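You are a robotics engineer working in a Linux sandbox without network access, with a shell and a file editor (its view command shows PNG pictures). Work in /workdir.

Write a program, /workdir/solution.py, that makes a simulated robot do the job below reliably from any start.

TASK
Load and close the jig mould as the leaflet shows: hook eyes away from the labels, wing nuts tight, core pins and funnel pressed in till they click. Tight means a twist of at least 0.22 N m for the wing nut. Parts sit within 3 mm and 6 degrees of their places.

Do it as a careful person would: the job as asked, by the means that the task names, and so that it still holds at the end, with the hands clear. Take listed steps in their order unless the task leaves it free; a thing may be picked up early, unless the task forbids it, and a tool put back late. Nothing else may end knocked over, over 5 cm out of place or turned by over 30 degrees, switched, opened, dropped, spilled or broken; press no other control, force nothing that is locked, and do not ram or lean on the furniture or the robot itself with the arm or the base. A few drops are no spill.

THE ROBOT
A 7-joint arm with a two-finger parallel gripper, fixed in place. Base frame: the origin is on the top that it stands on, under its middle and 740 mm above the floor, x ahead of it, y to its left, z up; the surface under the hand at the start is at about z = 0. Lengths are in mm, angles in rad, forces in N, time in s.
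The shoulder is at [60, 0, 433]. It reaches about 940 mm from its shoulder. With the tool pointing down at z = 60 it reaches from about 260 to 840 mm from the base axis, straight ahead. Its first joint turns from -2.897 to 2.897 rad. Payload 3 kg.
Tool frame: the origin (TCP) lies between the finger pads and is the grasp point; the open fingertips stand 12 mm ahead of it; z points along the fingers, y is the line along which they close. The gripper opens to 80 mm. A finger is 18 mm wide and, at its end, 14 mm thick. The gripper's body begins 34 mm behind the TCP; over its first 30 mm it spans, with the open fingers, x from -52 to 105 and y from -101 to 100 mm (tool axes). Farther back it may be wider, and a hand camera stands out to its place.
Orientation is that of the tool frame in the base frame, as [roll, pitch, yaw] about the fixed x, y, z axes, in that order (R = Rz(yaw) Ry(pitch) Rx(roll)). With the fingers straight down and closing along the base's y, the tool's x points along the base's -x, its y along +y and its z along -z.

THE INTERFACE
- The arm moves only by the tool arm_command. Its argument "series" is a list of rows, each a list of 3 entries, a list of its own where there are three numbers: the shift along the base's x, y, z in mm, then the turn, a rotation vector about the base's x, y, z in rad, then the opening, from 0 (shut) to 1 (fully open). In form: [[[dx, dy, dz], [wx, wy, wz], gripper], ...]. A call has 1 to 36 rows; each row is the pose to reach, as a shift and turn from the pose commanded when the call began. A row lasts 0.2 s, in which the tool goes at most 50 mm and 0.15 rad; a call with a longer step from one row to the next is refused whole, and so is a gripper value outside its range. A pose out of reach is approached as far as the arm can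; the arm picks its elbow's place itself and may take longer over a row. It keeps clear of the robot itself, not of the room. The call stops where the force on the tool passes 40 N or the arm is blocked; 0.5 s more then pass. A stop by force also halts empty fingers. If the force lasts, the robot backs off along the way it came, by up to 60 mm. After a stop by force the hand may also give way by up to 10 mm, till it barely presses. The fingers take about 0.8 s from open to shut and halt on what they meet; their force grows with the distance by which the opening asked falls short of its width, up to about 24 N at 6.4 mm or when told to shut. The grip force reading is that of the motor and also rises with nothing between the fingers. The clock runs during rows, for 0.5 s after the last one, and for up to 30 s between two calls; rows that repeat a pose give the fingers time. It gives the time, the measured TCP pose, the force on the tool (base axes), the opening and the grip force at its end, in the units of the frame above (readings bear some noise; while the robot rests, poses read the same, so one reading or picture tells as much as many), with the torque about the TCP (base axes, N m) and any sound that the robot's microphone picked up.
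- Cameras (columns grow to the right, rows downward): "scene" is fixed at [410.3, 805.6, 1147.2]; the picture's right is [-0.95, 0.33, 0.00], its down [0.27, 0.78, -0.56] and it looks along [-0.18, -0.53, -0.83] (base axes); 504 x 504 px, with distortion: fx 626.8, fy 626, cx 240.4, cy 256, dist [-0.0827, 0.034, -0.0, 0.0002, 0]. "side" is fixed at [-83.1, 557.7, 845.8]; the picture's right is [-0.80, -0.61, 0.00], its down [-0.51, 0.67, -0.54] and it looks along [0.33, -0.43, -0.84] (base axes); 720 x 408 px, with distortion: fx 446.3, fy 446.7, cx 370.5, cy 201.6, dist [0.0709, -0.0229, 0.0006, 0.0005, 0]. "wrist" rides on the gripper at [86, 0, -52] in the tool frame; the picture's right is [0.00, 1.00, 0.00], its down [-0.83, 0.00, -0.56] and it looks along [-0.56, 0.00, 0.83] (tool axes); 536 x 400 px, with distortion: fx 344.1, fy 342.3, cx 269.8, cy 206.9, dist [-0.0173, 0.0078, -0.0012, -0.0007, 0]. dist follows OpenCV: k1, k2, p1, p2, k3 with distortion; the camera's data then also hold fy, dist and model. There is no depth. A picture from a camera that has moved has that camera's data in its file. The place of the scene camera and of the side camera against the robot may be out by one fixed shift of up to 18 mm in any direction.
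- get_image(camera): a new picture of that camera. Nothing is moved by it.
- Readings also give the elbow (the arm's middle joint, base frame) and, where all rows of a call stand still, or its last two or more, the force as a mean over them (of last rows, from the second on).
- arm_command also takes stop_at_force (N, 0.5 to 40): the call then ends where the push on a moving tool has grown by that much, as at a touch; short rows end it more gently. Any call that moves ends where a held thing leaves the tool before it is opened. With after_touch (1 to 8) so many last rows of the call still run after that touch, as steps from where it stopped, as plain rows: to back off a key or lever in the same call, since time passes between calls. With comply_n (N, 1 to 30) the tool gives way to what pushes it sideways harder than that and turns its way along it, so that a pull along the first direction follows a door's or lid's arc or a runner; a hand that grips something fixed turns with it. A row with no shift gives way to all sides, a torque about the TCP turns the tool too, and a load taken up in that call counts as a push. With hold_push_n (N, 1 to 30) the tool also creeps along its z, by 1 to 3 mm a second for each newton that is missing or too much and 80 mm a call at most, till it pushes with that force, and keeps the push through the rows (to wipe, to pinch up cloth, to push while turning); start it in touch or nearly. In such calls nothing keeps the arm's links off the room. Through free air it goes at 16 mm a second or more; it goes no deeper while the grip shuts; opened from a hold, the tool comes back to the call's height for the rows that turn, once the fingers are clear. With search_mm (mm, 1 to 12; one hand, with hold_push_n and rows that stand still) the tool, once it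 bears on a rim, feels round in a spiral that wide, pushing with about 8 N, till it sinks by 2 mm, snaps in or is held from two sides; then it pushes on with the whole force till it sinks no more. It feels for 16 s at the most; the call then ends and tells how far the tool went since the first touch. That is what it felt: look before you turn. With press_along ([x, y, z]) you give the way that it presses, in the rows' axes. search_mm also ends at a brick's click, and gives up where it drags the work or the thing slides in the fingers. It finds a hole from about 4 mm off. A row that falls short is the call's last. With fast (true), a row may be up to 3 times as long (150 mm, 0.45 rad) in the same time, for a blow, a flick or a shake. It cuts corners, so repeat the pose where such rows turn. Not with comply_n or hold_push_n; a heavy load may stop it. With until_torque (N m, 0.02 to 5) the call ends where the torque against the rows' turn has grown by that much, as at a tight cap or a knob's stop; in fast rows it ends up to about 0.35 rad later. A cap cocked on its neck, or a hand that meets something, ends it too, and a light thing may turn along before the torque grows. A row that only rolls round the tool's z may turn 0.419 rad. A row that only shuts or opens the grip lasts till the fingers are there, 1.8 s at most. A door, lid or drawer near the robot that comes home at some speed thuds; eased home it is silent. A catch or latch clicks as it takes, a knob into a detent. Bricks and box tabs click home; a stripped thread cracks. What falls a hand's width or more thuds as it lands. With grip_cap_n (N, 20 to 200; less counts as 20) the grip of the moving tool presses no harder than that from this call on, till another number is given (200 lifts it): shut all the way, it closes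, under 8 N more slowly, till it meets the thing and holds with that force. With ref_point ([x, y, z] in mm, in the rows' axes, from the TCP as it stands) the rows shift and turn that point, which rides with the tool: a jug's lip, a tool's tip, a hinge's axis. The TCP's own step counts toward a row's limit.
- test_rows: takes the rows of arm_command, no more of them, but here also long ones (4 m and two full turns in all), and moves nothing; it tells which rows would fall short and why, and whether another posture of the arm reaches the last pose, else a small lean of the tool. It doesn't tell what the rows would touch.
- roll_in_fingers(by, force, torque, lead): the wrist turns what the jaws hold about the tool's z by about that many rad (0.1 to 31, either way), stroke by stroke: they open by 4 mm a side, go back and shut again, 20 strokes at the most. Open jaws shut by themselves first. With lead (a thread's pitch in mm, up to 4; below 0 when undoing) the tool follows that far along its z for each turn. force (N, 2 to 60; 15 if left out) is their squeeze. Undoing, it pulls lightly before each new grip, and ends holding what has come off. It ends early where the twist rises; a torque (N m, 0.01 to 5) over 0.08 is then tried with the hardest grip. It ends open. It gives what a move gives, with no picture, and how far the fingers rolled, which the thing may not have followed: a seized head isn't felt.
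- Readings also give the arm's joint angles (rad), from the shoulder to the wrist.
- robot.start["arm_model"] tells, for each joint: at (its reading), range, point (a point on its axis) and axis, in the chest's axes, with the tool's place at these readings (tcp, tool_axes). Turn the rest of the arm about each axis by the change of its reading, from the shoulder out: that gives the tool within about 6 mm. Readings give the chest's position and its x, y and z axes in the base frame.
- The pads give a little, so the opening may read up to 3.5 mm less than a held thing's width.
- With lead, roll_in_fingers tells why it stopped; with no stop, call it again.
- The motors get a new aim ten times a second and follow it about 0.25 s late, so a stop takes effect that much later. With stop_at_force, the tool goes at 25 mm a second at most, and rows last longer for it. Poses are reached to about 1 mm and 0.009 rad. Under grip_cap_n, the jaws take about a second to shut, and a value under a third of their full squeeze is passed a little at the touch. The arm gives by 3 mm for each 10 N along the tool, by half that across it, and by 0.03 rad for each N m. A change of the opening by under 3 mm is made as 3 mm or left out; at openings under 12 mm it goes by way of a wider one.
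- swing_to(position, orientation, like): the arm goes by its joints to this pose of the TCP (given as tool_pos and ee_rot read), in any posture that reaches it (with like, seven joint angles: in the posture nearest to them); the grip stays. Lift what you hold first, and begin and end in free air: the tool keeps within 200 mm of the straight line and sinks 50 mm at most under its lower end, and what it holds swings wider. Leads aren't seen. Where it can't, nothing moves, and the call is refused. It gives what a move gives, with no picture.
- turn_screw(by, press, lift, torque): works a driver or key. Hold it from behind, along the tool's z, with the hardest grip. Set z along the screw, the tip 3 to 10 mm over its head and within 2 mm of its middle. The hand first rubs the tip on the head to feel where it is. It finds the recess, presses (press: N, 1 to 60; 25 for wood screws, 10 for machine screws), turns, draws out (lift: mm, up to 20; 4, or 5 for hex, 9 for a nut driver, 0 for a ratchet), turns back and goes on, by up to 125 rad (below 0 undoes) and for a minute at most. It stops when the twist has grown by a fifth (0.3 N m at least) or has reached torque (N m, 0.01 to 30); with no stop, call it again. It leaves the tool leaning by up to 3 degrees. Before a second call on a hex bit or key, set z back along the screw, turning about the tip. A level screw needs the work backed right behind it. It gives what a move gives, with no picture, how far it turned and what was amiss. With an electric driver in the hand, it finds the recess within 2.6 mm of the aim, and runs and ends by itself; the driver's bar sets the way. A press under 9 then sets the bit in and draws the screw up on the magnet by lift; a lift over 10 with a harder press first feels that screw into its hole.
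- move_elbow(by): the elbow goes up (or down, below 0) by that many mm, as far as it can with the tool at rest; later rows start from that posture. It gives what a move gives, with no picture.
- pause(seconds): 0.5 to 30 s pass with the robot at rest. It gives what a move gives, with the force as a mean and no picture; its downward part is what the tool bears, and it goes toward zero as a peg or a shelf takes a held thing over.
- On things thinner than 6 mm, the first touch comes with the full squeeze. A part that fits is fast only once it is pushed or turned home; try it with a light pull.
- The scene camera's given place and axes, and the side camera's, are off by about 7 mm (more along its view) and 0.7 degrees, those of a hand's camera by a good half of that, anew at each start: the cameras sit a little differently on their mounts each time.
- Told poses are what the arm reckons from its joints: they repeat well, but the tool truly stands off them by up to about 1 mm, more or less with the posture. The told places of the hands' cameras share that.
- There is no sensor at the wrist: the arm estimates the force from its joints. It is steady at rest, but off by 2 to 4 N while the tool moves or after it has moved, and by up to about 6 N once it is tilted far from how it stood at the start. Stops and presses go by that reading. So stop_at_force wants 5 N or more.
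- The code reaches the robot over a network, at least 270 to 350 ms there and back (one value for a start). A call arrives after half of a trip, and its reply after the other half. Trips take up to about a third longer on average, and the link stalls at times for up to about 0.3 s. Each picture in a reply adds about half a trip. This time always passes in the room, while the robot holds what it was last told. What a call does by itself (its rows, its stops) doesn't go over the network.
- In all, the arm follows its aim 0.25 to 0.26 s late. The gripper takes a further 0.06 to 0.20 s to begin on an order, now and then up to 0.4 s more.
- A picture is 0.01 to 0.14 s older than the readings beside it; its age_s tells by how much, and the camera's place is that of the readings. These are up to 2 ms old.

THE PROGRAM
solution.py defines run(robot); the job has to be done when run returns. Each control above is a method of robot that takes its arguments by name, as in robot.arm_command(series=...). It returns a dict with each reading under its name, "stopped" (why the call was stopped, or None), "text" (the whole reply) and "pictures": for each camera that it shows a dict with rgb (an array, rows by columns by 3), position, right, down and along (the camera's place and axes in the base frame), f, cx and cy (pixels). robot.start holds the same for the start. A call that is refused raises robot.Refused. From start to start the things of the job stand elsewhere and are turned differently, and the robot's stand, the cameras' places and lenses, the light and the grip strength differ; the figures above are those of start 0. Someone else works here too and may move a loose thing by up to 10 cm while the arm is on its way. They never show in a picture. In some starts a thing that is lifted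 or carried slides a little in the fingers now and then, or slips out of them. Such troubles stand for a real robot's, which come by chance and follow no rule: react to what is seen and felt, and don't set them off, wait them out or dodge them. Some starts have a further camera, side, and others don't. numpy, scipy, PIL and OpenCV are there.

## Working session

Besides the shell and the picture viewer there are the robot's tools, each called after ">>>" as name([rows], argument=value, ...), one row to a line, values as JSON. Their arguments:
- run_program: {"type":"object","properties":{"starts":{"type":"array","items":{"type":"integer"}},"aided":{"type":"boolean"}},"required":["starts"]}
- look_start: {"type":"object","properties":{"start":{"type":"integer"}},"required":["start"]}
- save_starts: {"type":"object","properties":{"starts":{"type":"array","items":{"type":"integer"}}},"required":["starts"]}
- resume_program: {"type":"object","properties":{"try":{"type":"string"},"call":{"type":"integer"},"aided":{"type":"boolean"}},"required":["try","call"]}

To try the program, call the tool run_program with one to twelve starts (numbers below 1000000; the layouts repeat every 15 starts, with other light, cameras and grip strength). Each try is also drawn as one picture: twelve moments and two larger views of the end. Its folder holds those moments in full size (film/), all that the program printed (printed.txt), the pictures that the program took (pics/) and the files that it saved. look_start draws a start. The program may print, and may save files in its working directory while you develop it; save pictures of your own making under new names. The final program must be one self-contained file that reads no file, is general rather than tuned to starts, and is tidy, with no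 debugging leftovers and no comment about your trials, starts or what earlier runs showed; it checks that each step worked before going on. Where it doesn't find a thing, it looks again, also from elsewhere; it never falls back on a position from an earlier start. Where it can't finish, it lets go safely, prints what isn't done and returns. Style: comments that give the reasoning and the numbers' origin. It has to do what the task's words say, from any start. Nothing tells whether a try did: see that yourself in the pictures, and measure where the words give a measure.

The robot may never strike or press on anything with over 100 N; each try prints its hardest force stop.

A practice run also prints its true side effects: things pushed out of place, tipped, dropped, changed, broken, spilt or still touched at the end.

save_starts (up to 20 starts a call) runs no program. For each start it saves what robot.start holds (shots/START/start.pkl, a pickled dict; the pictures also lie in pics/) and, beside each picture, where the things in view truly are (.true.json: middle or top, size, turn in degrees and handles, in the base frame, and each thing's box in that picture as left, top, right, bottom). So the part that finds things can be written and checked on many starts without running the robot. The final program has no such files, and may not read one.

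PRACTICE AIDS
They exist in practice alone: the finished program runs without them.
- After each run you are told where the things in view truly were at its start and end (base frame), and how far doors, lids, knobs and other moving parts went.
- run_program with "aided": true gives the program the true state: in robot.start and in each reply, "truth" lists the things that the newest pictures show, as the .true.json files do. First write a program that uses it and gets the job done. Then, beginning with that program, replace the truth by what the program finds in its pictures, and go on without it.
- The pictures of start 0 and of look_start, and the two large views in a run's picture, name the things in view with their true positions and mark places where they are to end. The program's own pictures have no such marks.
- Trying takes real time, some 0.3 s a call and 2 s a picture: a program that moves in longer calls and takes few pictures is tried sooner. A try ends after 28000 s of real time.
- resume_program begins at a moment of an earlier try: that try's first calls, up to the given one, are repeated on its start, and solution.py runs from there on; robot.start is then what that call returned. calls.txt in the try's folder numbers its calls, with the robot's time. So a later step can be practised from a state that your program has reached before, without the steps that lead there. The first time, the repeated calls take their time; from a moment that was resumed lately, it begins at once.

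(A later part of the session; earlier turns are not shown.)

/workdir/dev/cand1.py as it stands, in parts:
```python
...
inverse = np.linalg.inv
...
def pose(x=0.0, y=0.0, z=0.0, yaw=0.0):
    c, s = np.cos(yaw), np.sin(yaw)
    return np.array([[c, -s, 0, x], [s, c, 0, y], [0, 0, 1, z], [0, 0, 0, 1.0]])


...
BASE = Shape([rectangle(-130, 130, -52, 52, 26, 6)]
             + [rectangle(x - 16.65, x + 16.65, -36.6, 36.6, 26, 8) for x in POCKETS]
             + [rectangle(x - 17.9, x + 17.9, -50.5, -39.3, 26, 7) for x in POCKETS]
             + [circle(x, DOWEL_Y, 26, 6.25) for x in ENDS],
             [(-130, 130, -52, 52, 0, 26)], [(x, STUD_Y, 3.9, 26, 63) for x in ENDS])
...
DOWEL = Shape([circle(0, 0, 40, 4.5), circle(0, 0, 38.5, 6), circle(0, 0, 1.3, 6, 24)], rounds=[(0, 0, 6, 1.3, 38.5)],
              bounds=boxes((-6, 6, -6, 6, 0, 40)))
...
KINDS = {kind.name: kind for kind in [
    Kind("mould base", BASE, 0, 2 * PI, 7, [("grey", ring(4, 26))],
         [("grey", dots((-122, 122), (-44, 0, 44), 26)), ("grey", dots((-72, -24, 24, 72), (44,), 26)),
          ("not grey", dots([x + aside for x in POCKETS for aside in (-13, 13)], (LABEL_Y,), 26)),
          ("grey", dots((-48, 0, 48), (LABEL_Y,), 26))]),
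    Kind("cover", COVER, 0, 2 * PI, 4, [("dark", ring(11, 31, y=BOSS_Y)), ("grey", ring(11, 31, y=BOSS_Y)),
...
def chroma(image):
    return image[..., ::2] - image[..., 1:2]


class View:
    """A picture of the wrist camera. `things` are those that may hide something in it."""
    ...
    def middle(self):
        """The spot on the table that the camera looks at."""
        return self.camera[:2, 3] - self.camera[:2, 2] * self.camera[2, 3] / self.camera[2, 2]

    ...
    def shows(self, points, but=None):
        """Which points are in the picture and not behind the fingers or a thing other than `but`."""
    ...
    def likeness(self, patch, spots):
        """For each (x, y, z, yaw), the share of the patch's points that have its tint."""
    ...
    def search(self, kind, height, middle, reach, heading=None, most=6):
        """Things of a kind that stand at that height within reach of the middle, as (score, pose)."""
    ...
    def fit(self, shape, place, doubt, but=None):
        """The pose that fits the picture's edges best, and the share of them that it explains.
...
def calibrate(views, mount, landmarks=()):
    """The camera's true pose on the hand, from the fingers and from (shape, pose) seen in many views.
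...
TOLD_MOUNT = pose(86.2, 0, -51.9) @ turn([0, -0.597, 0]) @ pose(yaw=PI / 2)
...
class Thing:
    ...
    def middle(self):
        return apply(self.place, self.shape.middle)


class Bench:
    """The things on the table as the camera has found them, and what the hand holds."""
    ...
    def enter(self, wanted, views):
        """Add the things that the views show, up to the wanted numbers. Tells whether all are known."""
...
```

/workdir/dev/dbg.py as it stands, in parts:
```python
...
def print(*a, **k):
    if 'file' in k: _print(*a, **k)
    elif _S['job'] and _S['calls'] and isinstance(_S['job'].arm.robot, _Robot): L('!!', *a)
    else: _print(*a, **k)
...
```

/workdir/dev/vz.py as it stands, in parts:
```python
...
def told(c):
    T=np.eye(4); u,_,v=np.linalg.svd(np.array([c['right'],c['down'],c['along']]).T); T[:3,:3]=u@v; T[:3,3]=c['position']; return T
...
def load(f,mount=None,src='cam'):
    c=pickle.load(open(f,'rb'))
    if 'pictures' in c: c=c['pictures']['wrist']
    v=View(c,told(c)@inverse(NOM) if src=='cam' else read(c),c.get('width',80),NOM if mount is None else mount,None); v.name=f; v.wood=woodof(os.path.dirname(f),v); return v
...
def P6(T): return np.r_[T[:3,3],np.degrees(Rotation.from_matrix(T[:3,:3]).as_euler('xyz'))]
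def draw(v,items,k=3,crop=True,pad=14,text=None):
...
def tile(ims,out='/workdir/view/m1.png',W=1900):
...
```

>>> run_program(starts=[200,201,202,203,204,205,207,208])

```text
start 200: the program ran to its end; ended at 1905 s after 1134 calls; force stops 1, the hardest at 40 N; side effects: none; picture: runs/052_start200/film.png
truly, at the start (base frame, mm): mould base middle [245.0, 65.0, 32.0], turned -90.0 degrees; cavity insert middle [89.0, 290.0, 9.0], turned -120.0 degrees; heavy jig hook middle [154.0, -166.0, 19.0], turned -110.0 degrees; cavity insert middle [389.0, 286.0, 9.0], turned -95.0 degrees; heavy jig hook middle [137.0, -211.0, 19.0], turned -110.0 degrees; cavity insert middle [311.0, 353.0, 9.0], turned -77.0 degrees; heavy jig hook middle [121.0, -256.0, 19.0], turned -110.0 degrees; cavity insert middle [245.0, 277.0, 9.0], turned -118.0 degrees; heavy jig hook middle [105.0, -302.0, 19.0], turned -110.0 degrees; dowel pin middle [451.0, -160.0, 27.0], turned -119.0 degrees; dowel pin middle [428.0, -201.0, 27.0], turned -119.0 degrees; mould cover middle [405.0, 74.0, 16.0], turned -72.0 degrees; thick washer middle [139.0, 352.0, 4.0], turned -81.0 degrees; thick washer middle [172.0, 302.0, 4.0], turned -120.0 degrees; wing nut middle [321.0, 432.0, 11.0], turned -95.0 degrees; wing nut middle [411.0, 417.0, 11.0], turned -107.0 degrees
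truly, at the end (base frame, mm): mould base middle [272.0, 75.0, 32.0], turned -90.0 degrees; cavity insert middle [272.0, 147.0, 27.0], turned -90.0 degrees; cavity insert middle [272.0, 99.0, 27.0], turned -90.0 degrees; cavity insert middle [273.0, 52.0, 27.0], turned -90.0 degrees; cavity insert middle [272.0, 4.0, 27.0], turned -90.0 degrees; dowel pin middle [297.0, -37.0, 34.0], turned 82.0 degrees; dowel pin middle [297.0, 188.0, 34.0], turned 124.0 degrees; mould cover middle [273.0, 76.0, 52.0], turned -90.0 degrees; thick washer middle [253.0, 188.0, 50.0], turned 21.0 degrees; thick washer middle [253.0, -38.0, 50.0], turned -66.0 degrees; wing nut middle [252.0, -38.0, 64.0], turned -122.0 degrees; wing nut middle [252.0, 188.0, 65.0], turned 31.0 degrees; core pin middle [296.0, 153.0, 49.0], turned 82.0 degrees; core pin middle [296.0, 57.0, 49.0], turned 82.0 degrees; core pin middle [296.0, 9.0, 49.0], turned 105.0 degrees; core pin middle [296.0, 105.0, 49.0], turned 100.0 degrees
The mould is loaded and closed.

start 201: the program ran to its end; ended at 1730 s after 1071 calls; force stops 1, the hardest at 45 N; side effects: none; picture: runs/052_start201/film.png
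truly, at the start (base frame, mm): mould base middle [245.0, -335.0, 32.0], turned -90.0 degrees; cavity insert middle [185.0, -48.0, 9.0], turned -91.0 degrees; heavy jig hook middle [91.0, -550.0, 19.0], turned -78.0 degrees; cavity insert middle [415.0, -170.0, 9.0], turned -117.0 degrees; heavy jig hook middle [101.0, -597.0, 19.0], turned -78.0 degrees; cavity insert middle [358.0, -60.0, 9.0], turned -56.0 degrees; heavy jig hook middle [111.0, -644.0, 19.0], turned -78.0 degrees; cavity insert middle [269.0, -163.0, 9.0], turned -95.0 degrees; heavy jig hook middle [121.0, -691.0, 19.0], turned -78.0 degrees; dowel pin middle [452.0, -564.0, 27.0], turned -117.0 degrees; dowel pin middle [430.0, -607.0, 27.0], turned -117.0 degrees; mould cover middle [439.0, -348.0, 16.0], turned -90.0 degrees; thick washer middle [280.0, -92.0, 4.0], turned -57.0 degrees; thick washer middle [216.0, 30.0, 4.0], turned -123.0 degrees; wing nut middle [298.0, 53.0, 11.0], turned -93.0 degrees; wing nut middle [272.0, -39.0, 11.0], turned -155.0 degrees
truly, at the end (base frame, mm): mould base middle [244.0, -333.0, 32.0], turned -91.0 degrees; cavity insert middle [245.0, -261.0, 27.0], turned -91.0 degrees; heavy jig hook middle [242.0, -405.0, 35.0], turned -90.0 degrees; cavity insert middle [245.0, -308.0, 27.0], turned -91.0 degrees; heavy jig hook middle [242.0, -357.0, 35.0], turned -91.0 degrees; cavity insert middle [244.0, -356.0, 27.0], turned -91.0 degrees; heavy jig hook middle [242.0, -309.0, 35.0], turned -91.0 degrees; cavity insert middle [244.0, -405.0, 27.0], turned -91.0 degrees; heavy jig hook middle [243.0, -260.0, 35.0], turned -91.0 degrees; dowel pin middle [268.0, -446.0, 34.0], turned -96.0 degrees; dowel pin middle [269.0, -220.0, 34.0], turned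 -52.0 degrees; mould cover middle [244.0, -332.0, 52.0], turned -91.0 degrees; thick washer middle [226.0, -220.0, 50.0], turned -13.0 degrees; thick washer middle [223.0, -446.0, 50.0], turned 78.0 degrees; wing nut middle [223.0, -445.0, 64.0], turned -73.0 degrees; wing nut middle [225.0, -219.0, 65.0], turned -170.0 degrees
Trying again: the blue insert is not where it was.
The mould is loaded and closed.

start 202: the program ran to its end; ended at 1086 s after 705 calls; force stops 9, the hardest at 82 N; side effects: none; picture: runs/052_start202/film.png
truly, at the start (base frame, mm): mould base middle [245.0, -335.0, 32.0], turned -90.0 degrees; cavity insert middle [182.0, -32.0, 9.0], turned -95.0 degrees; heavy jig hook middle [93.0, -539.0, 19.0], turned -64.0 degrees; cavity insert middle [391.0, -113.0, 9.0], turned -81.0 degrees; heavy jig hook middle [114.0, -582.0, 19.0], turned -64.0 degrees; cavity insert middle [345.0, -49.0, 9.0], turned -84.0 degrees; heavy jig hook middle [135.0, -625.0, 19.0], turned -64.0 degrees; cavity insert middle [92.0, -219.0, 9.0], turned -69.0 degrees; heavy jig hook middle [157.0, -668.0, 19.0], turned -64.0 degrees; dowel pin middle [372.0, -569.0, 27.0], turned -57.0 degrees; dowel pin middle [398.0, -610.0, 27.0], turned -57.0 degrees; mould cover middle [415.0, -333.0, 16.0], turned -80.0 degrees; thick washer middle [263.0, -92.0, 4.0], turned -66.0 degrees; thick washer middle [258.0, -6.0, 4.0], turned -88.0 degrees; wing nut middle [233.0, 77.0, 11.0], turned -47.0 degrees; wing nut middle [392.0, 68.0, 11.0], turned -155.0 degrees
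truly, at the end (base frame, mm): mould base middle [245.0, -335.0, 32.0], turned -90.0 degrees; cavity insert middle [245.0, -263.0, 27.0], turned -90.0 degrees; heavy jig hook middle [243.0, -408.0, 35.0], turned -90.0 degrees; cavity insert middle [245.0, -311.0, 27.0], turned -90.0 degrees; heavy jig hook middle [243.0, -359.0, 35.0], turned -90.0 degrees; cavity insert middle [245.0, -360.0, 27.0], turned -90.0 degrees; heavy jig hook middle [243.0, -311.0, 35.0], turned -91.0 degrees; cavity insert middle [246.0, -408.0, 27.0], turned -90.0 degrees; heavy jig hook middle [242.0, -263.0, 35.0], turned -90.0 degrees; dowel pin middle [269.0, -222.0, 34.0], turned 11.0 degrees; dowel pin middle [399.0, -609.0, 27.0], turned -57.0 degrees; mould cover middle [415.0, -333.0, 16.0], turned -80.0 degrees; thick washer middle [263.0, -92.0, 4.0], turned -66.0 degrees; thick washer middle [258.0, -6.0, 4.0], turned -88.0 degrees; wing nut middle [233.0, 77.0, 11.0], turned -47.0 degrees; wing nut middle [392.0, 68.0, 11.0], turned -155.0 degrees
Trying again: no dowel is in sight.
Trying again: the dowel is not where it was.
Trying again: the arm stopped in row 4: the force on the tool passed its limit at 48 N (the readings are from after the stop).
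Trying again: the arm stopped in row 4: the force on the tool passed its limit at 41 N (the readings are from after the stop).
Trying again: the arm stopped in row 4: the force on the tool passed its limit at 55 N (the readings are from after the stop).
Trying again: the arm stopped in row 4: the force on the tool passed its limit at 47 N (the readings are from after the stop).
Trying again: the arm stopped in row 4: the force on the tool passed its limit at 50 N (the readings are from after the stop).
Trying again: the arm stopped in row 5: the force on the tool passed its limit at 48 N (the readings are from after the stop).
Trying again: the arm stopped in row 5: the force on the tool passed its limit at 82 N (the readings are from after the stop).
Gave up on dowel 2: the arm stopped in row 5: the force on the tool passed its limit at 57 N (the readings are from after the stop).
Not done: dowel 2, checking hook 1, checking hook 2, checking hook 3, checking hook 4, the cover, drawing the mould out, washer 1, washer 2, wing nut 1, running wing nut 1 down, wing nut 2, tightening wing nut 2, tightening wing nut 1, checking wing nut 2, putting the mould back, core pin 1, core pin 2, core pin 3, core pin 4, the funnel, clearing the hand.

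start 203: the program ran to its end; ended at 2034 s after 1203 calls; force stops 2, the hardest at 40 N; side effects: none; picture: runs/052_start203/film.png
truly, at the start (base frame, mm): mould base middle [245.0, 65.0, 32.0], turned -90.0 degrees; cavity insert middle [158.0, 345.0, 9.0], turned -82.0 degrees; heavy jig hook middle [189.0, -125.0, 19.0], turned -82.0 degrees; cavity insert middle [423.0, 246.0, 9.0], turned -79.0 degrees; heavy jig hook middle [195.0, -172.0, 19.0], turned -82.0 degrees; cavity insert middle [381.0, 331.0, 9.0], turned -105.0 degrees; heavy jig hook middle [202.0, -220.0, 19.0], turned -82.0 degrees; cavity insert middle [314.0, 233.0, 9.0], turned -96.0 degrees; heavy jig hook middle [209.0, -267.0, 19.0], turned -82.0 degrees; dowel pin middle [439.0, -187.0, 27.0], turned -117.0 degrees; dowel pin middle [417.0, -230.0, 27.0], turned -117.0 degrees; mould cover middle [360.0, 35.0, 16.0], turned -88.0 degrees; thick washer middle [181.0, 422.0, 4.0], turned -89.0 degrees; thick washer middle [244.0, 422.0, 4.0], turned -86.0 degrees; wing nut middle [297.0, 416.0, 11.0], turned -109.0 degrees; wing nut middle [492.0, 347.0, 11.0], turned -121.0 degrees
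truly, at the end (base frame, mm): mould base middle [246.0, 68.0, 32.0], turned -89.0 degrees; cavity insert middle [244.0, 141.0, 27.0], turned -89.0 degrees; heavy jig hook middle [244.0, -3.0, 35.0], turned -89.0 degrees; cavity insert middle [245.0, 93.0, 27.0], turned -89.0 degrees; heavy jig hook middle [242.0, 140.0, 35.0], turned -89.0 degrees; cavity insert middle [247.0, 45.0, 27.0], turned -89.0 degrees; heavy jig hook middle [242.0, 92.0, 35.0], turned -90.0 degrees; cavity insert middle [248.0, -3.0, 27.0], turned -89.0 degrees; heavy jig hook middle [243.0, 45.0, 35.0], turned -89.0 degrees; dowel pin middle [273.0, -44.0, 34.0], turned 81.0 degrees; dowel pin middle [268.0, 182.0, 34.0], turned 125.0 degrees; mould cover middle [247.0, 68.0, 52.0], turned -89.0 degrees; thick washer middle [224.0, 181.0, 50.0], turned 24.0 degrees; thick washer middle [229.0, -45.0, 50.0], turned 70.0 degrees; wing nut middle [224.0, 181.0, 65.0], turned -38.0 degrees; wing nut middle [229.0, -45.0, 64.0], turned -17.0 degrees
Trying again: the arm stopped in row 4: the held thing left the tool.
Trying again: the arm stopped in row 10: the held thing left the tool.
The mould is loaded and closed.

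start 204: the program ran to its end; ended at 2066 s after 1198 calls; force stops 2, the hardest at 40 N; side effects: none; picture: runs/052_start204/film.png
truly, at the start (base frame, mm): mould base middle [245.0, -35.0, 32.0], turned -90.0 degrees; cavity insert middle [135.0, 249.0, 9.0], turned -80.0 degrees; heavy jig hook middle [83.0, -195.0, 19.0], turned -82.0 degrees; cavity insert middle [391.0, 157.0, 9.0], turned -72.0 degrees; heavy jig hook middle [90.0, -242.0, 19.0], turned -82.0 degrees; cavity insert middle [349.0, 228.0, 9.0], turned -114.0 degrees; heavy jig hook middle [97.0, -290.0, 19.0], turned -82.0 degrees; cavity insert middle [187.0, 127.0, 9.0], turned -89.0 degrees; heavy jig hook middle [103.0, -337.0, 19.0], turned -82.0 degrees; dowel pin middle [418.0, -258.0, 27.0], turned -92.0 degrees; dowel pin middle [416.0, -306.0, 27.0], turned -92.0 degrees; mould cover middle [407.0, -48.0, 16.0], turned -94.0 degrees; thick washer middle [211.0, 258.0, 4.0], turned -76.0 degrees; thick washer middle [283.0, 290.0, 4.0], turned -89.0 degrees; wing nut middle [241.0, 375.0, 11.0], turned -42.0 degrees; wing nut middle [420.0, 344.0, 11.0], turned -85.0 degrees
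truly, at the end (base frame, mm): mould base middle [245.0, -40.0, 32.0], turned -91.0 degrees; heavy jig hook middle [240.0, -110.0, 35.0], turned -90.0 degrees; cavity insert middle [245.0, -16.0, 27.0], turned -91.0 degrees; heavy jig hook middle [240.0, -62.0, 35.0], turned -91.0 degrees; cavity insert middle [244.0, -63.0, 27.0], turned -91.0 degrees; heavy jig hook middle [241.0, -15.0, 35.0], turned -92.0 degrees; cavity insert middle [244.0, -111.0, 27.0], turned -92.0 degrees; heavy jig hook middle [243.0, 33.0, 35.0], turned -92.0 degrees; dowel pin middle [267.0, -153.0, 34.0], turned 131.0 degrees; dowel pin middle [272.0, 73.0, 34.0], turned 128.0 degrees; mould cover middle [246.0, -39.0, 52.0], turned -91.0 degrees; thick washer middle [222.0, -153.0, 50.0], turned -146.0 degrees; thick washer middle [228.0, 74.0, 50.0], turned 45.0 degrees; wing nut middle [223.0, -152.0, 64.0], turned -92.0 degrees; wing nut middle [227.0, 74.0, 65.0], turned 26.0 degrees; core pin middle [269.0, -58.0, 49.0], turned 132.0 degrees
The mould is loaded and closed.

start 205: the program ran to its end; ended at 1986 s after 1183 calls; force stops 0; side effects: none; picture: runs/052_start205/film.png
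truly, at the start (base frame, mm): mould base middle [245.0, 65.0, 32.0], turned -90.0 degrees; cavity insert middle [127.0, 317.0, 9.0], turned -124.0 degrees; heavy jig hook middle [226.0, -147.0, 19.0], turned -102.0 degrees; cavity insert middle [369.0, 272.0, 9.0], turned -104.0 degrees; heavy jig hook middle [216.0, -194.0, 19.0], turned -102.0 degrees; cavity insert middle [314.0, 361.0, 9.0], turned -93.0 degrees; heavy jig hook middle [206.0, -241.0, 19.0], turned -102.0 degrees; cavity insert middle [245.0, 246.0, 9.0], turned -126.0 degrees; heavy jig hook middle [195.0, -288.0, 19.0], turned -102.0 degrees; dowel pin middle [361.0, -186.0, 27.0], turned -82.0 degrees; dowel pin middle [368.0, -233.0, 27.0], turned -82.0 degrees; mould cover middle [413.0, 84.0, 16.0], turned -76.0 degrees; thick washer middle [212.0, 393.0, 4.0], turned -79.0 degrees; thick washer middle [197.0, 347.0, 4.0], turned -73.0 degrees; wing nut middle [272.0, 456.0, 11.0], turned -33.0 degrees; wing nut middle [390.0, 336.0, 11.0], turned -139.0 degrees
truly, at the end (base frame, mm): mould base middle [248.0, 66.0, 32.0], turned -89.0 degrees; cavity insert middle [247.0, 138.0, 27.0], turned -89.0 degrees; cavity insert middle [248.0, 90.0, 27.0], turned -89.0 degrees; heavy jig hook middle [243.0, 138.0, 35.0], turned -88.0 degrees; cavity insert middle [248.0, 42.0, 27.0], turned -89.0 degrees; heavy jig hook middle [243.0, 41.0, 35.0], turned -92.0 degrees; cavity insert middle [248.0, -6.0, 27.0], turned -90.0 degrees; heavy jig hook middle [244.0, -7.0, 35.0], turned -91.0 degrees; dowel pin middle [273.0, -47.0, 34.0], turned 124.0 degrees; dowel pin middle [271.0, 179.0, 34.0], turned 143.0 degrees; mould cover middle [248.0, 66.0, 52.0], turned -90.0 degrees; thick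 washer middle [229.0, -48.0, 50.0], turned 33.0 degrees; thick washer middle [227.0, 179.0, 50.0], turned 36.0 degrees; wing nut middle [229.0, -48.0, 64.0], turned -92.0 degrees; wing nut middle [226.0, 178.0, 65.0], turned -21.0 degrees; core pin middle [272.0, -1.0, 49.0], turned 80.0 degrees
Trying again: the arm stopped in row 4: the held thing left the tool.
Trying again: the arm stopped in row 15: the held thing left the tool.
Trying again: the core pin is not where it was.
The mould is loaded and closed.

start 207: the program ran to its end; ended at 1919 s after 1137 calls; force stops 1, the hardest at 40 N; side effects: none; picture: runs/052_start207/film.png
truly, at the start (base frame, mm): mould base middle [245.0, 65.0, 32.0], turned -90.0 degrees; cavity insert middle [229.0, 354.0, 9.0], turned -84.0 degrees; heavy jig hook middle [206.0, -180.0, 19.0], turned -98.0 degrees; cavity insert middle [462.0, 222.0, 9.0], turned -119.0 degrees; heavy jig hook middle [199.0, -227.0, 19.0], turned -98.0 degrees; cavity insert middle [323.0, 268.0, 9.0], turned -86.0 degrees; heavy jig hook middle [193.0, -275.0, 19.0], turned -98.0 degrees; cavity insert middle [225.0, 280.0, 9.0], turned -112.0 degrees; heavy jig hook middle [187.0, -322.0, 19.0], turned -98.0 degrees; dowel pin middle [459.0, -155.0, 27.0], turned -99.0 degrees; dowel pin middle [451.0, -202.0, 27.0], turned -99.0 degrees; mould cover middle [409.0, 36.0, 16.0], turned -110.0 degrees; thick washer middle [153.0, 383.0, 4.0], turned -61.0 degrees; thick washer middle [230.0, 453.0, 4.0], turned -99.0 degrees; wing nut middle [421.0, 356.0, 11.0], turned -91.0 degrees; wing nut middle [337.0, 387.0, 11.0], turned -88.0 degrees
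truly, at the end (base frame, mm): mould base middle [248.0, 67.0, 32.0], turned -90.0 degrees; cavity insert middle [248.0, 139.0, 27.0], turned -89.0 degrees; heavy jig hook middle [246.0, 140.0, 35.0], turned -88.0 degrees; cavity insert middle [248.0, 92.0, 27.0], turned -90.0 degrees; heavy jig hook middle [244.0, 92.0, 35.0], turned -88.0 degrees; cavity insert middle [249.0, 44.0, 27.0], turned -90.0 degrees; heavy jig hook middle [244.0, -3.0, 35.0], turned -89.0 degrees; cavity insert middle [248.0, -4.0, 27.0], turned -90.0 degrees; heavy jig hook middle [244.0, 44.0, 35.0], turned -88.0 degrees; dowel pin middle [273.0, -46.0, 34.0], turned 103.0 degrees; dowel pin middle [272.0, 180.0, 34.0], turned 146.0 degrees; mould cover middle [249.0, 68.0, 52.0], turned -90.0 degrees; thick washer middle [229.0, -46.0, 50.0], turned 52.0 degrees; thick washer middle [228.0, 180.0, 50.0], turned 24.0 degrees; wing nut middle [229.0, -46.0, 64.0], turned -105.0 degrees; wing nut middle [228.0, 180.0, 65.0], turned 18.0 degrees
Trying again: the blue insert is not where it was.
The mould is loaded and closed.

start 208: the program ran to its end; ended at 1886 s after 1120 calls; force stops 0; side effects: none; picture: runs/052_start208/film.png
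truly, at the start (base frame, mm): mould base middle [290.0, -56.0, 32.0], turned -135.0 degrees; cavity insert middle [375.0, 249.0, 9.0], turned -97.0 degrees; heavy jig hook middle [114.0, -208.0, 19.0], turned -145.0 degrees; cavity insert middle [524.0, 28.0, 9.0], turned -137.0 degrees; heavy jig hook middle [74.0, -235.0, 19.0], turned -145.0 degrees; cavity insert middle [476.0, 141.0, 9.0], turned -141.0 degrees; heavy jig hook middle [35.0, -263.0, 19.0], turned -145.0 degrees; cavity insert middle [366.0, 133.0, 9.0], turned -141.0 degrees; heavy jig hook middle [-4.0, -290.0, 19.0], turned -145.0 degrees; dowel pin middle [258.0, -376.0, 27.0], turned -155.0 degrees; dowel pin middle [215.0, -396.0, 27.0], turned -155.0 degrees; mould cover middle [400.0, -134.0, 16.0], turned -128.0 degrees; thick washer middle [492.0, 258.0, 4.0], turned -166.0 degrees; thick washer middle [547.0, 104.0, 4.0], turned -140.0 degrees; wing nut middle [534.0, 215.0, 11.0], turned -127.0 degrees; wing nut middle [710.0, 40.0, 11.0], turned 165.0 degrees
truly, at the end (base frame, mm): mould base middle [290.0, -58.0, 32.0], turned -134.0 degrees; cavity insert middle [340.0, -6.0, 27.0], turned -134.0 degrees; heavy jig hook middle [337.0, -4.0, 35.0], turned -135.0 degrees; cavity insert middle [306.0, -40.0, 27.0], turned -134.0 degrees; heavy jig hook middle [303.0, -38.0, 35.0], turned -134.0 degrees; cavity insert middle [273.0, -75.0, 27.0], turned -134.0 degrees; heavy jig hook middle [271.0, -73.0, 35.0], turned -134.0 degrees; cavity insert middle [239.0, -109.0, 27.0], turned -134.0 degrees; heavy jig hook middle [238.0, -107.0, 35.0], turned -133.0 degrees; dowel pin middle [386.0, 6.0, 34.0], turned -168.0 degrees; dowel pin middle [228.0, -156.0, 34.0], turned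 52.0 degrees; mould cover middle [291.0, -58.0, 52.0], turned -134.0 degrees; thick washer middle [354.0, 38.0, 50.0], turned 68.0 degrees; thick washer middle [197.0, -125.0, 50.0], turned -20.0 degrees; wing nut middle [354.0, 37.0, 64.0], turned 89.0 degrees; wing nut middle [197.0, -125.0, 64.0], turned -126.0 degrees
Trying again: the arm stopped in row 9: the held thing left the tool.
The mould is loaded and closed.
```

```bash
cd /workdir; ls runs/052_start202; ls runs/052_start202/pics | wc -l; grep -n get_image runs/052_start202/calls.txt | tail -50 | tr '\n' ';'; echo; tail -75 runs/052_start202/calls.txt | cut -c1-120; ls runs/052_start202/pics | tail -8
```

```text
calls.txt
film
film.png
pics
printed.txt
solution.py
224
437:437 677.4 s get_image;440:440 681.1 s get_image;447:447 690.4 s get_image;467:467 719.0 s get_image;469:469 721.1 s get_image;479:479 739.0 s get_image;482:482 742.8 s get_image;510:510 785.9 s get_image;513:513 789.3 s get_image;516:516 791.8 s get_image;519:519 795.7 s get_image;522:522 799.8 s get_image;525:525 802.2 s get_image;528:528 818.7 s get_image;531:531 822.0 s get_image;534:534 825.1 s get_image;537:537 828.9 s get_image;540:540 832.4 s get_image;543:543 835.1 s get_image;546:546 838.1 s get_image;549:549 840.8 s get_image;558:558 872.7 s get_image;567:567 891.3 s get_image;570:570 894.7 s get_image;573:573 897.2 s get_image;576:576 900.3 s get_image;579:579 903.7 s get_image;582:582 905.8 s get_image;585:585 922.0 s get_image;588:588 925.3 s get_image;591:591 928.5 s get_image;594:594 932.3 s get_image;597:597 935.9 s get_image;600:600 938.6 s get_image;603:603 941.5 s get_image;606:606 944.4 s get_image;615:615 965.5 s get_image;618:618 968.6 s get_image;621:621 971.8 s get_image;624:624 983.8 s get_image;633:633 996.3 s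 get_image;636:636 999.5 s get_image;644:644 1018.5 s get_image;652:652 1026.6 s get_image;659:659 1033.5 s get_image;666:666 1040.6 s get_image;673:673 1047.8 s get_image;680:680 1054.7 s get_image;687:687 1062.9 s get_image;694:694 1070.0 s get_image;
631 994.1 s test_rows
632 996.0 s arm_command
633 996.3 s get_image
634 996.8 s test_rows
635 999.1 s arm_command
636 999.5 s get_image
637 1010.2 s test_rows
638 1011.8 s arm_command
639 1013.0 s swing_to
640 1013.4 s test_rows
641 1016.1 s arm_command
642 1016.5 s test_rows
643 1018.1 s arm_command
644 1018.5 s get_image
645 1020.9 s arm_command
646 1021.9 s arm_command
647 1023.4 s arm_command
648 1023.8 s test_rows
649 1024.8 s arm_command
650 1025.2 s test_rows
651 1026.2 s arm_command
652 1026.6 s get_image
653 1028.8 s arm_command
654 1030.4 s arm_command
655 1030.7 s test_rows
656 1031.8 s arm_command
657 1032.1 s test_rows
658 1033.2 s arm_command
659 1033.5 s get_image
660 1035.9 s arm_command
661 1037.4 s arm_command
662 1037.8 s test_rows
663 1038.9 s arm_command
664 1039.2 s test_rows
665 1040.3 s arm_command
666 1040.6 s get_image
667 1043.0 s arm_command
668 1044.6 s arm_command
669 1045.0 s test_rows
670 1046.0 s arm_command
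671 1046.4 s test_rows
672 1047.4 s arm_command
673 1047.8 s get_image
674 1050.1 s arm_command
675 1051.6 s arm_command
676 1051.9 s test_rows
677 1053.0 s arm_command
678 1053.3 s test_rows
679 1054.4 s arm_command
680 1054.7 s get_image
681 1057.5 s arm_command
682 1059.7 s arm_command
683 1060.1 s test_rows
684 1061.1 s arm_command
685 1061.5 s test_rows
686 1062.6 s arm_command
687 1062.9 s get_image
688 1065.4 s arm_command
689 1066.8 s arm_command
690 1067.2 s test_rows
691 1068.3 s arm_command
692 1068.6 s test_rows
693 1069.7 s arm_command
694 1070.0 s get_image
695 1072.4 s arm_command
696 1073.8 s arm_command
697 1074.5 s test_rows
698 1076.2 s arm_command
699 1078.2 s swing_to
700 1080.1 s swing_to
701 1080.4 s test_rows
702 1081.8 s arm_command
703 1082.9 s arm_command
704 1083.2 s test_rows
705 1085.9 s arm_command
726_wrist.json
726_wrist.png
733_wrist.json
733_wrist.png
740_wrist.json
740_wrist.png
747_wrist.json
747_wrist.png
```

View /workdir/runs/052_start202/film.png

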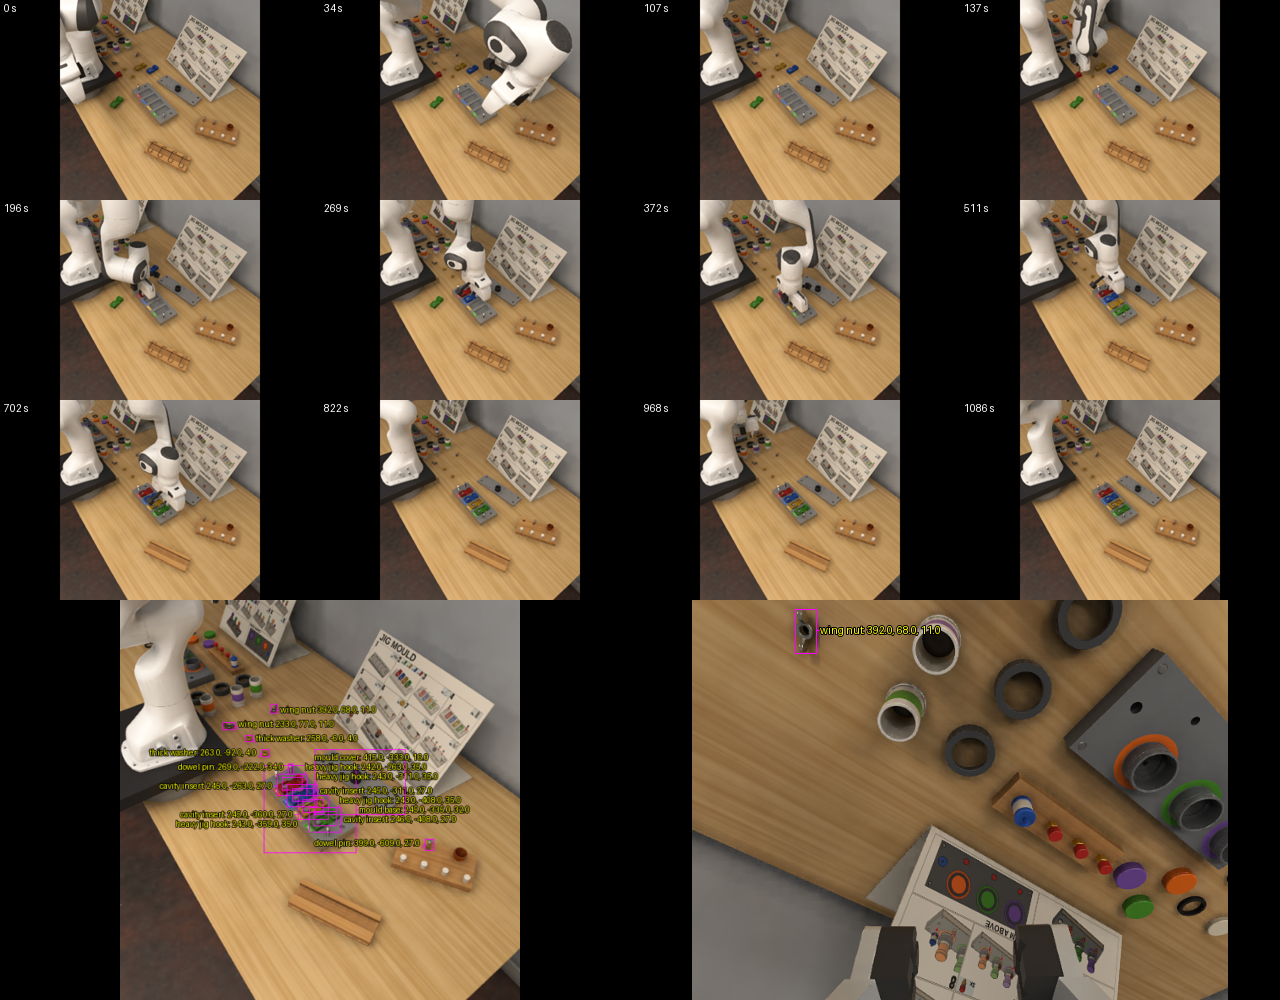

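```bash
cd /workdir && ls runs/052_start202/pics/*wrist.png | sed 's/.*\///; s/_wrist.png//' | tr '\n' ' '; echo; cat runs/052_start202/pics/747_wrist.json | tr -d ' \n'; echo; cd dev && cat > pv.py <<'EOF'
from vz import *
import json
def pic(f,mount=TOLD_MOUNT,wood=None,opening=80):
    j=json.load(open(f[:-3]+'json')); c=dict(j); c['rgb']=cv2.imread(f)[:,:,::-1].copy(); c.setdefault('f',c.get('fx'))
    return View(c,told(c)@inverse(TOLD_MOUNT),opening,mount,wood)
def surveys(run):
    F=sorted(glob.glob(f'/workdir/runs/{run}*/pics/*_wrist.png'),key=lambda f:int(os.path.basename(f).split('_')[0]))[1:]; G=[[]]
    for f in F:
        j=json.load(open(f[:-3]+'json'))
        if j['position'][2]>300: G[-1].append(f)
        elif G[-1]: G.append([])
    G=[g for g in G if len(g)>3]; V=[pic(f) for f in G[0][:5]]
    wood=np.median([chroma(v.image[::4,::4]) for v in V],(0,1,2))
    for v in V: v.wood=wood
    m=calibrate(V,TOLD_MOUNT); b=Bench(None,None); b.enter({'mould base':1},V); V=[pic(f,m,wood) for f in G[0][:10]]
    m=calibrate(V,m,[(BASE,b.things[0].place)])
    return [[pic(f,m,wood) for f in g] for g in G]
EOF
cat > t53.py <<'EOF'
from pv import *
G=surveys('052_start202'); print([len(g) for g in G]); k=KINDS['dowel']; ims=[]
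for gi,g in enumerate(G[:2]):
  for n,v in enumerate(g):
    R=v.search(k,7,v.middle(),380); print(gi,n,v.middle().round(),[(round(float(s),2),*p[:2,3].round().astype(int).tolist()) for s,p in R])
    P=pose(398,-610,7)
    if gi or not v.shows(np.array([[398,-610,47.]]))[0]: continue
    p,s=v.fit(DOWEL,P,[3,3,0,0,0,0]); print('      ',[round(float(v.likeness((t,pts-k.pivot),np.array([[*p[:3,3],0]]))[0]),2) for t,pts in k.rings],round(s,2))
    ims.append(draw(v,[(DOWEL,p)],k=3,pad=40,text=str(n)))
for n in (687,697,704,747):
    f=glob.glob(f'/workdir/runs/052_start202/pics/{n}_wrist.png')
    if f: ims.append(cv2.imread(f[0])); print(n,P6(pic(f[0]).tool))
tile(ims)
EOF
python t53.py
```

```text
000 004 008 012 015 019 023 026 030 033 037 041 045 048 052 055 059 062 066 088 091 106 109 113 145 153 155 166 170 175 206 214 216 227 230 236 268 274 276 290 293 298 326 332 334 346 349 357 378 380 391 394 404 425 427 437 440 449 469 471 482 485 492 513 515 526 529 558 561 564 567 570 573 576 580 583 586 589 592 595 598 608 617 620 623 626 629 632 636 639 642 645 648 651 654 657 666 670 673 676 685 688 696 705 712 719 726 733 740 747 
{"position":[189.5,153.5,133.7],"right":[-0.3065,0.9519,0.0003],"down":[0.5534,0.1779,0.8137],"along":[0.7745,0.2495,-0.5813],"f":344.1,"cx":269.8,"cy":206.9,"fy":342.3,"dist":[-0.0173,0.0078,-0.0012,-0.0007,0],"model":"radial","age_s":0.054}
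[18, 14, 14]
0 0 [  61. -319.] [(0.21, 279, -218), (0.21, 279, -218), (0.19, 193, -216), (0.19, 193, -216), (0.18, 339, -224), (0.18, 339, -224)]
0 1 [ 241. -260.] [(0.4, 411, -209), (0.28, 360, -218), (0.18, 355, -219), (0.15, 290, -213), (0.11, 201, -214), (0.1, 201, -214)]
0 2 [ 361. -111.] [(0.4, 249, 53), (0.3, 422, -199), (0.28, 294, -204), (0.27, 422, -198), (0.27, 364, -210), (0.26, 401, -431)]
0 3 [368.  79.] [(0.56, 395, 68), (0.41, 248, 75), (0.39, 413, 196), (0.34, 389, 203), (0.33, 416, 192), (0.32, 403, 204)]
0 4 [265. 243.] [(0.41, 237, 92), (0.37, 232, 96), (0.31, 383, 83), (0.3, 233, 292), (0.27, 381, 294), (0.18, 313, 294)]
0 5 [372. -43.] [(0.49, 247, 69), (0.3, 378, 236), (0.27, 249, 248), (0.24, 422, -192), (0.24, 411, 235), (0.23, 364, -201)]
0 6 [ 356. -101.] [(0.37, 248, 53), (0.31, 365, -216), (0.31, 423, -200), (0.27, 421, -197), (0.25, 363, -207), (0.23, 251, 229)]
0 7 [ 433. -332.] [(0.42, 466, -435), (0.37, 356, -630), (0.36, 428, -216), (0.34, 330, -591), (0.23, 332, -591), (0.22, 357, -629)]
       [0.66, 0.55] 0.89
0 8 [ 345. -613.] [(0.47, 326, -596), (0.46, 374, -570), (0.41, 400, -713), (0.41, 376, -674), (0.39, 351, -635), (0.37, 453, -453)]
       [0.8, 0.64] 0.62
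0 9 [ 185. -609.] [(0.38, 373, -570), (0.37, 399, -610), (0.36, 372, -676), (0.35, 347, -637), (0.31, 199, -463), (0.16, 383, -467)]
       [0.99, 0.73] 0.43
0 10 [  75. -760.] [(0.32, 320, -598), (0.24, -48, -1079), (0.23, -21, -1079), (0.19, 340, -637), (0.19, 162, -1082), (0.17, 161, -1083)]
0 11 [ 294. -783.] [(0.46, 400, -610), (0.46, 399, -714), (0.42, 374, -675), (0.4, 374, -570), (0.3, 49, -1059), (0.12, 392, -710)]
       [0.97, 0.71] 0.55
0 12 [ 305. -462.] [(0.41, 326, -596), (0.4, 455, -451), (0.37, 351, -635), (0.25, 325, -593), (0.25, 398, -460), (0.23, 417, -226)]
       [0.73, 0.63] 0.63
0 13 [ 515. -662.] [(0.48, 328, -594), (0.41, 379, -672), (0.4, 404, -711), (0.37, 354, -633), (0.36, 404, -711), (0.19, 333, -596)]
       [0.63, 0.66] 0.53
0 14 [ 304. -201.] [(0.52, 416, -206), (0.49, 292, -211), (0.49, 292, -211), (0.37, 359, -215), (0.27, 364, -215), (0.22, 246, 50)]
0 15 [514.  -5.] [(0.42, 403, 64), (0.29, 410, 278), (0.26, 404, 60), (0.23, 427, 265), (0.23, 428, 253), (0.19, 436, -188)]
0 16 [341. 140.] [(0.49, 385, 72), (0.49, 244, 83), (0.41, 210, 204), (0.33, 329, 273), (0.31, 407, 200), (0.26, 417, 186)]
0 17 [168. 292.] [(0.47, 229, 97), (0.45, 235, 181), (0.37, 210, 166), (0.3, 220, 298), (0.3, 304, 298), (0.22, 319, 288)]
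1 0 [ 245. -334.] [(0.28, 291, -217), (0.26, 449, -435), (0.24, 352, -225), (0.2, 201, -453), (0.2, 390, -449), (0.13, 410, -214)]
1 1 [ 184. -613.] [(0.39, 348, -636), (0.39, 401, -610), (0.38, 373, -675), (0.25, 199, -462), (0.15, 287, -460), (0.15, 386, -466)]
1 2 [ 345. -616.] [(0.5, 326, -596), (0.45, 352, -635), (0.43, 401, -713), (0.4, 376, -674), (0.38, 453, -453), (0.31, 400, -711)]
1 3 [ 432. -336.] [(0.37, 428, -217), (0.36, 330, -590), (0.33, 466, -435), (0.32, 356, -630), (0.17, 380, -668), (0.16, 331, -584)]
1 4 [ 357. -105.] [(0.37, 249, 53), (0.31, 295, -204), (0.29, 365, -216), (0.26, 363, -207), (0.26, 421, -198), (0.17, 228, 139)]
1 5 [369. -48.] [(0.42, 249, 63), (0.3, 325, 224), (0.27, 422, -192), (0.26, 252, 234), (0.2, 364, -202), (0.2, 375, 230)]
1 6 [171. 292.] [(0.49, 234, 182), (0.46, 229, 99), (0.41, 210, 165), (0.34, 227, 168), (0.31, 232, 172), (0.29, 373, 88)]
1 7 [344. 134.] [(0.45, 390, 71), (0.43, 244, 83), (0.34, 414, 258), (0.3, 417, 186), (0.23, 405, 202), (0.22, 328, 279)]
1 8 [514.  -6.] [(0.36, 402, 59), (0.28, 410, 277), (0.25, 419, 273), (0.22, 428, 255), (0.21, 424, 267), (0.14, 434, -188)]
1 9 [ 304. -207.] [(0.55, 293, -211), (0.51, 417, -206), (0.34, 359, -216), (0.29, 205, -212), (0.24, 249, 50), (0.17, 204, -446)]
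1 10 [ 511. -665.] [(0.42, 329, -594), (0.39, 403, -711), (0.38, 354, -633), (0.38, 379, -672), (0.37, 404, -711), (0.31, 461, -451)]
1 11 [ 307. -467.] [(0.43, 327, -595), (0.4, 455, -451), (0.39, 352, -634), (0.34, 351, -634), (0.29, 398, -461), (0.24, 417, -226)]
1 12 [ 293. -784.] [(0.48, 400, -610), (0.44, 399, -714), (0.4, 374, -675), (0.31, 50, -1059), (0.26, 33, -1058), (0.17, 390, -707)]
1 13 [  75. -762.] [(0.31, 320, -597), (0.3, 152, -1076), (0.29, 162, -1075), (0.25, -49, -1082), (0.24, -70, -1083), (0.16, 343, -636)]
747 [ 283.58  183.79  114.85  179.98   20.25 -162.16]
```

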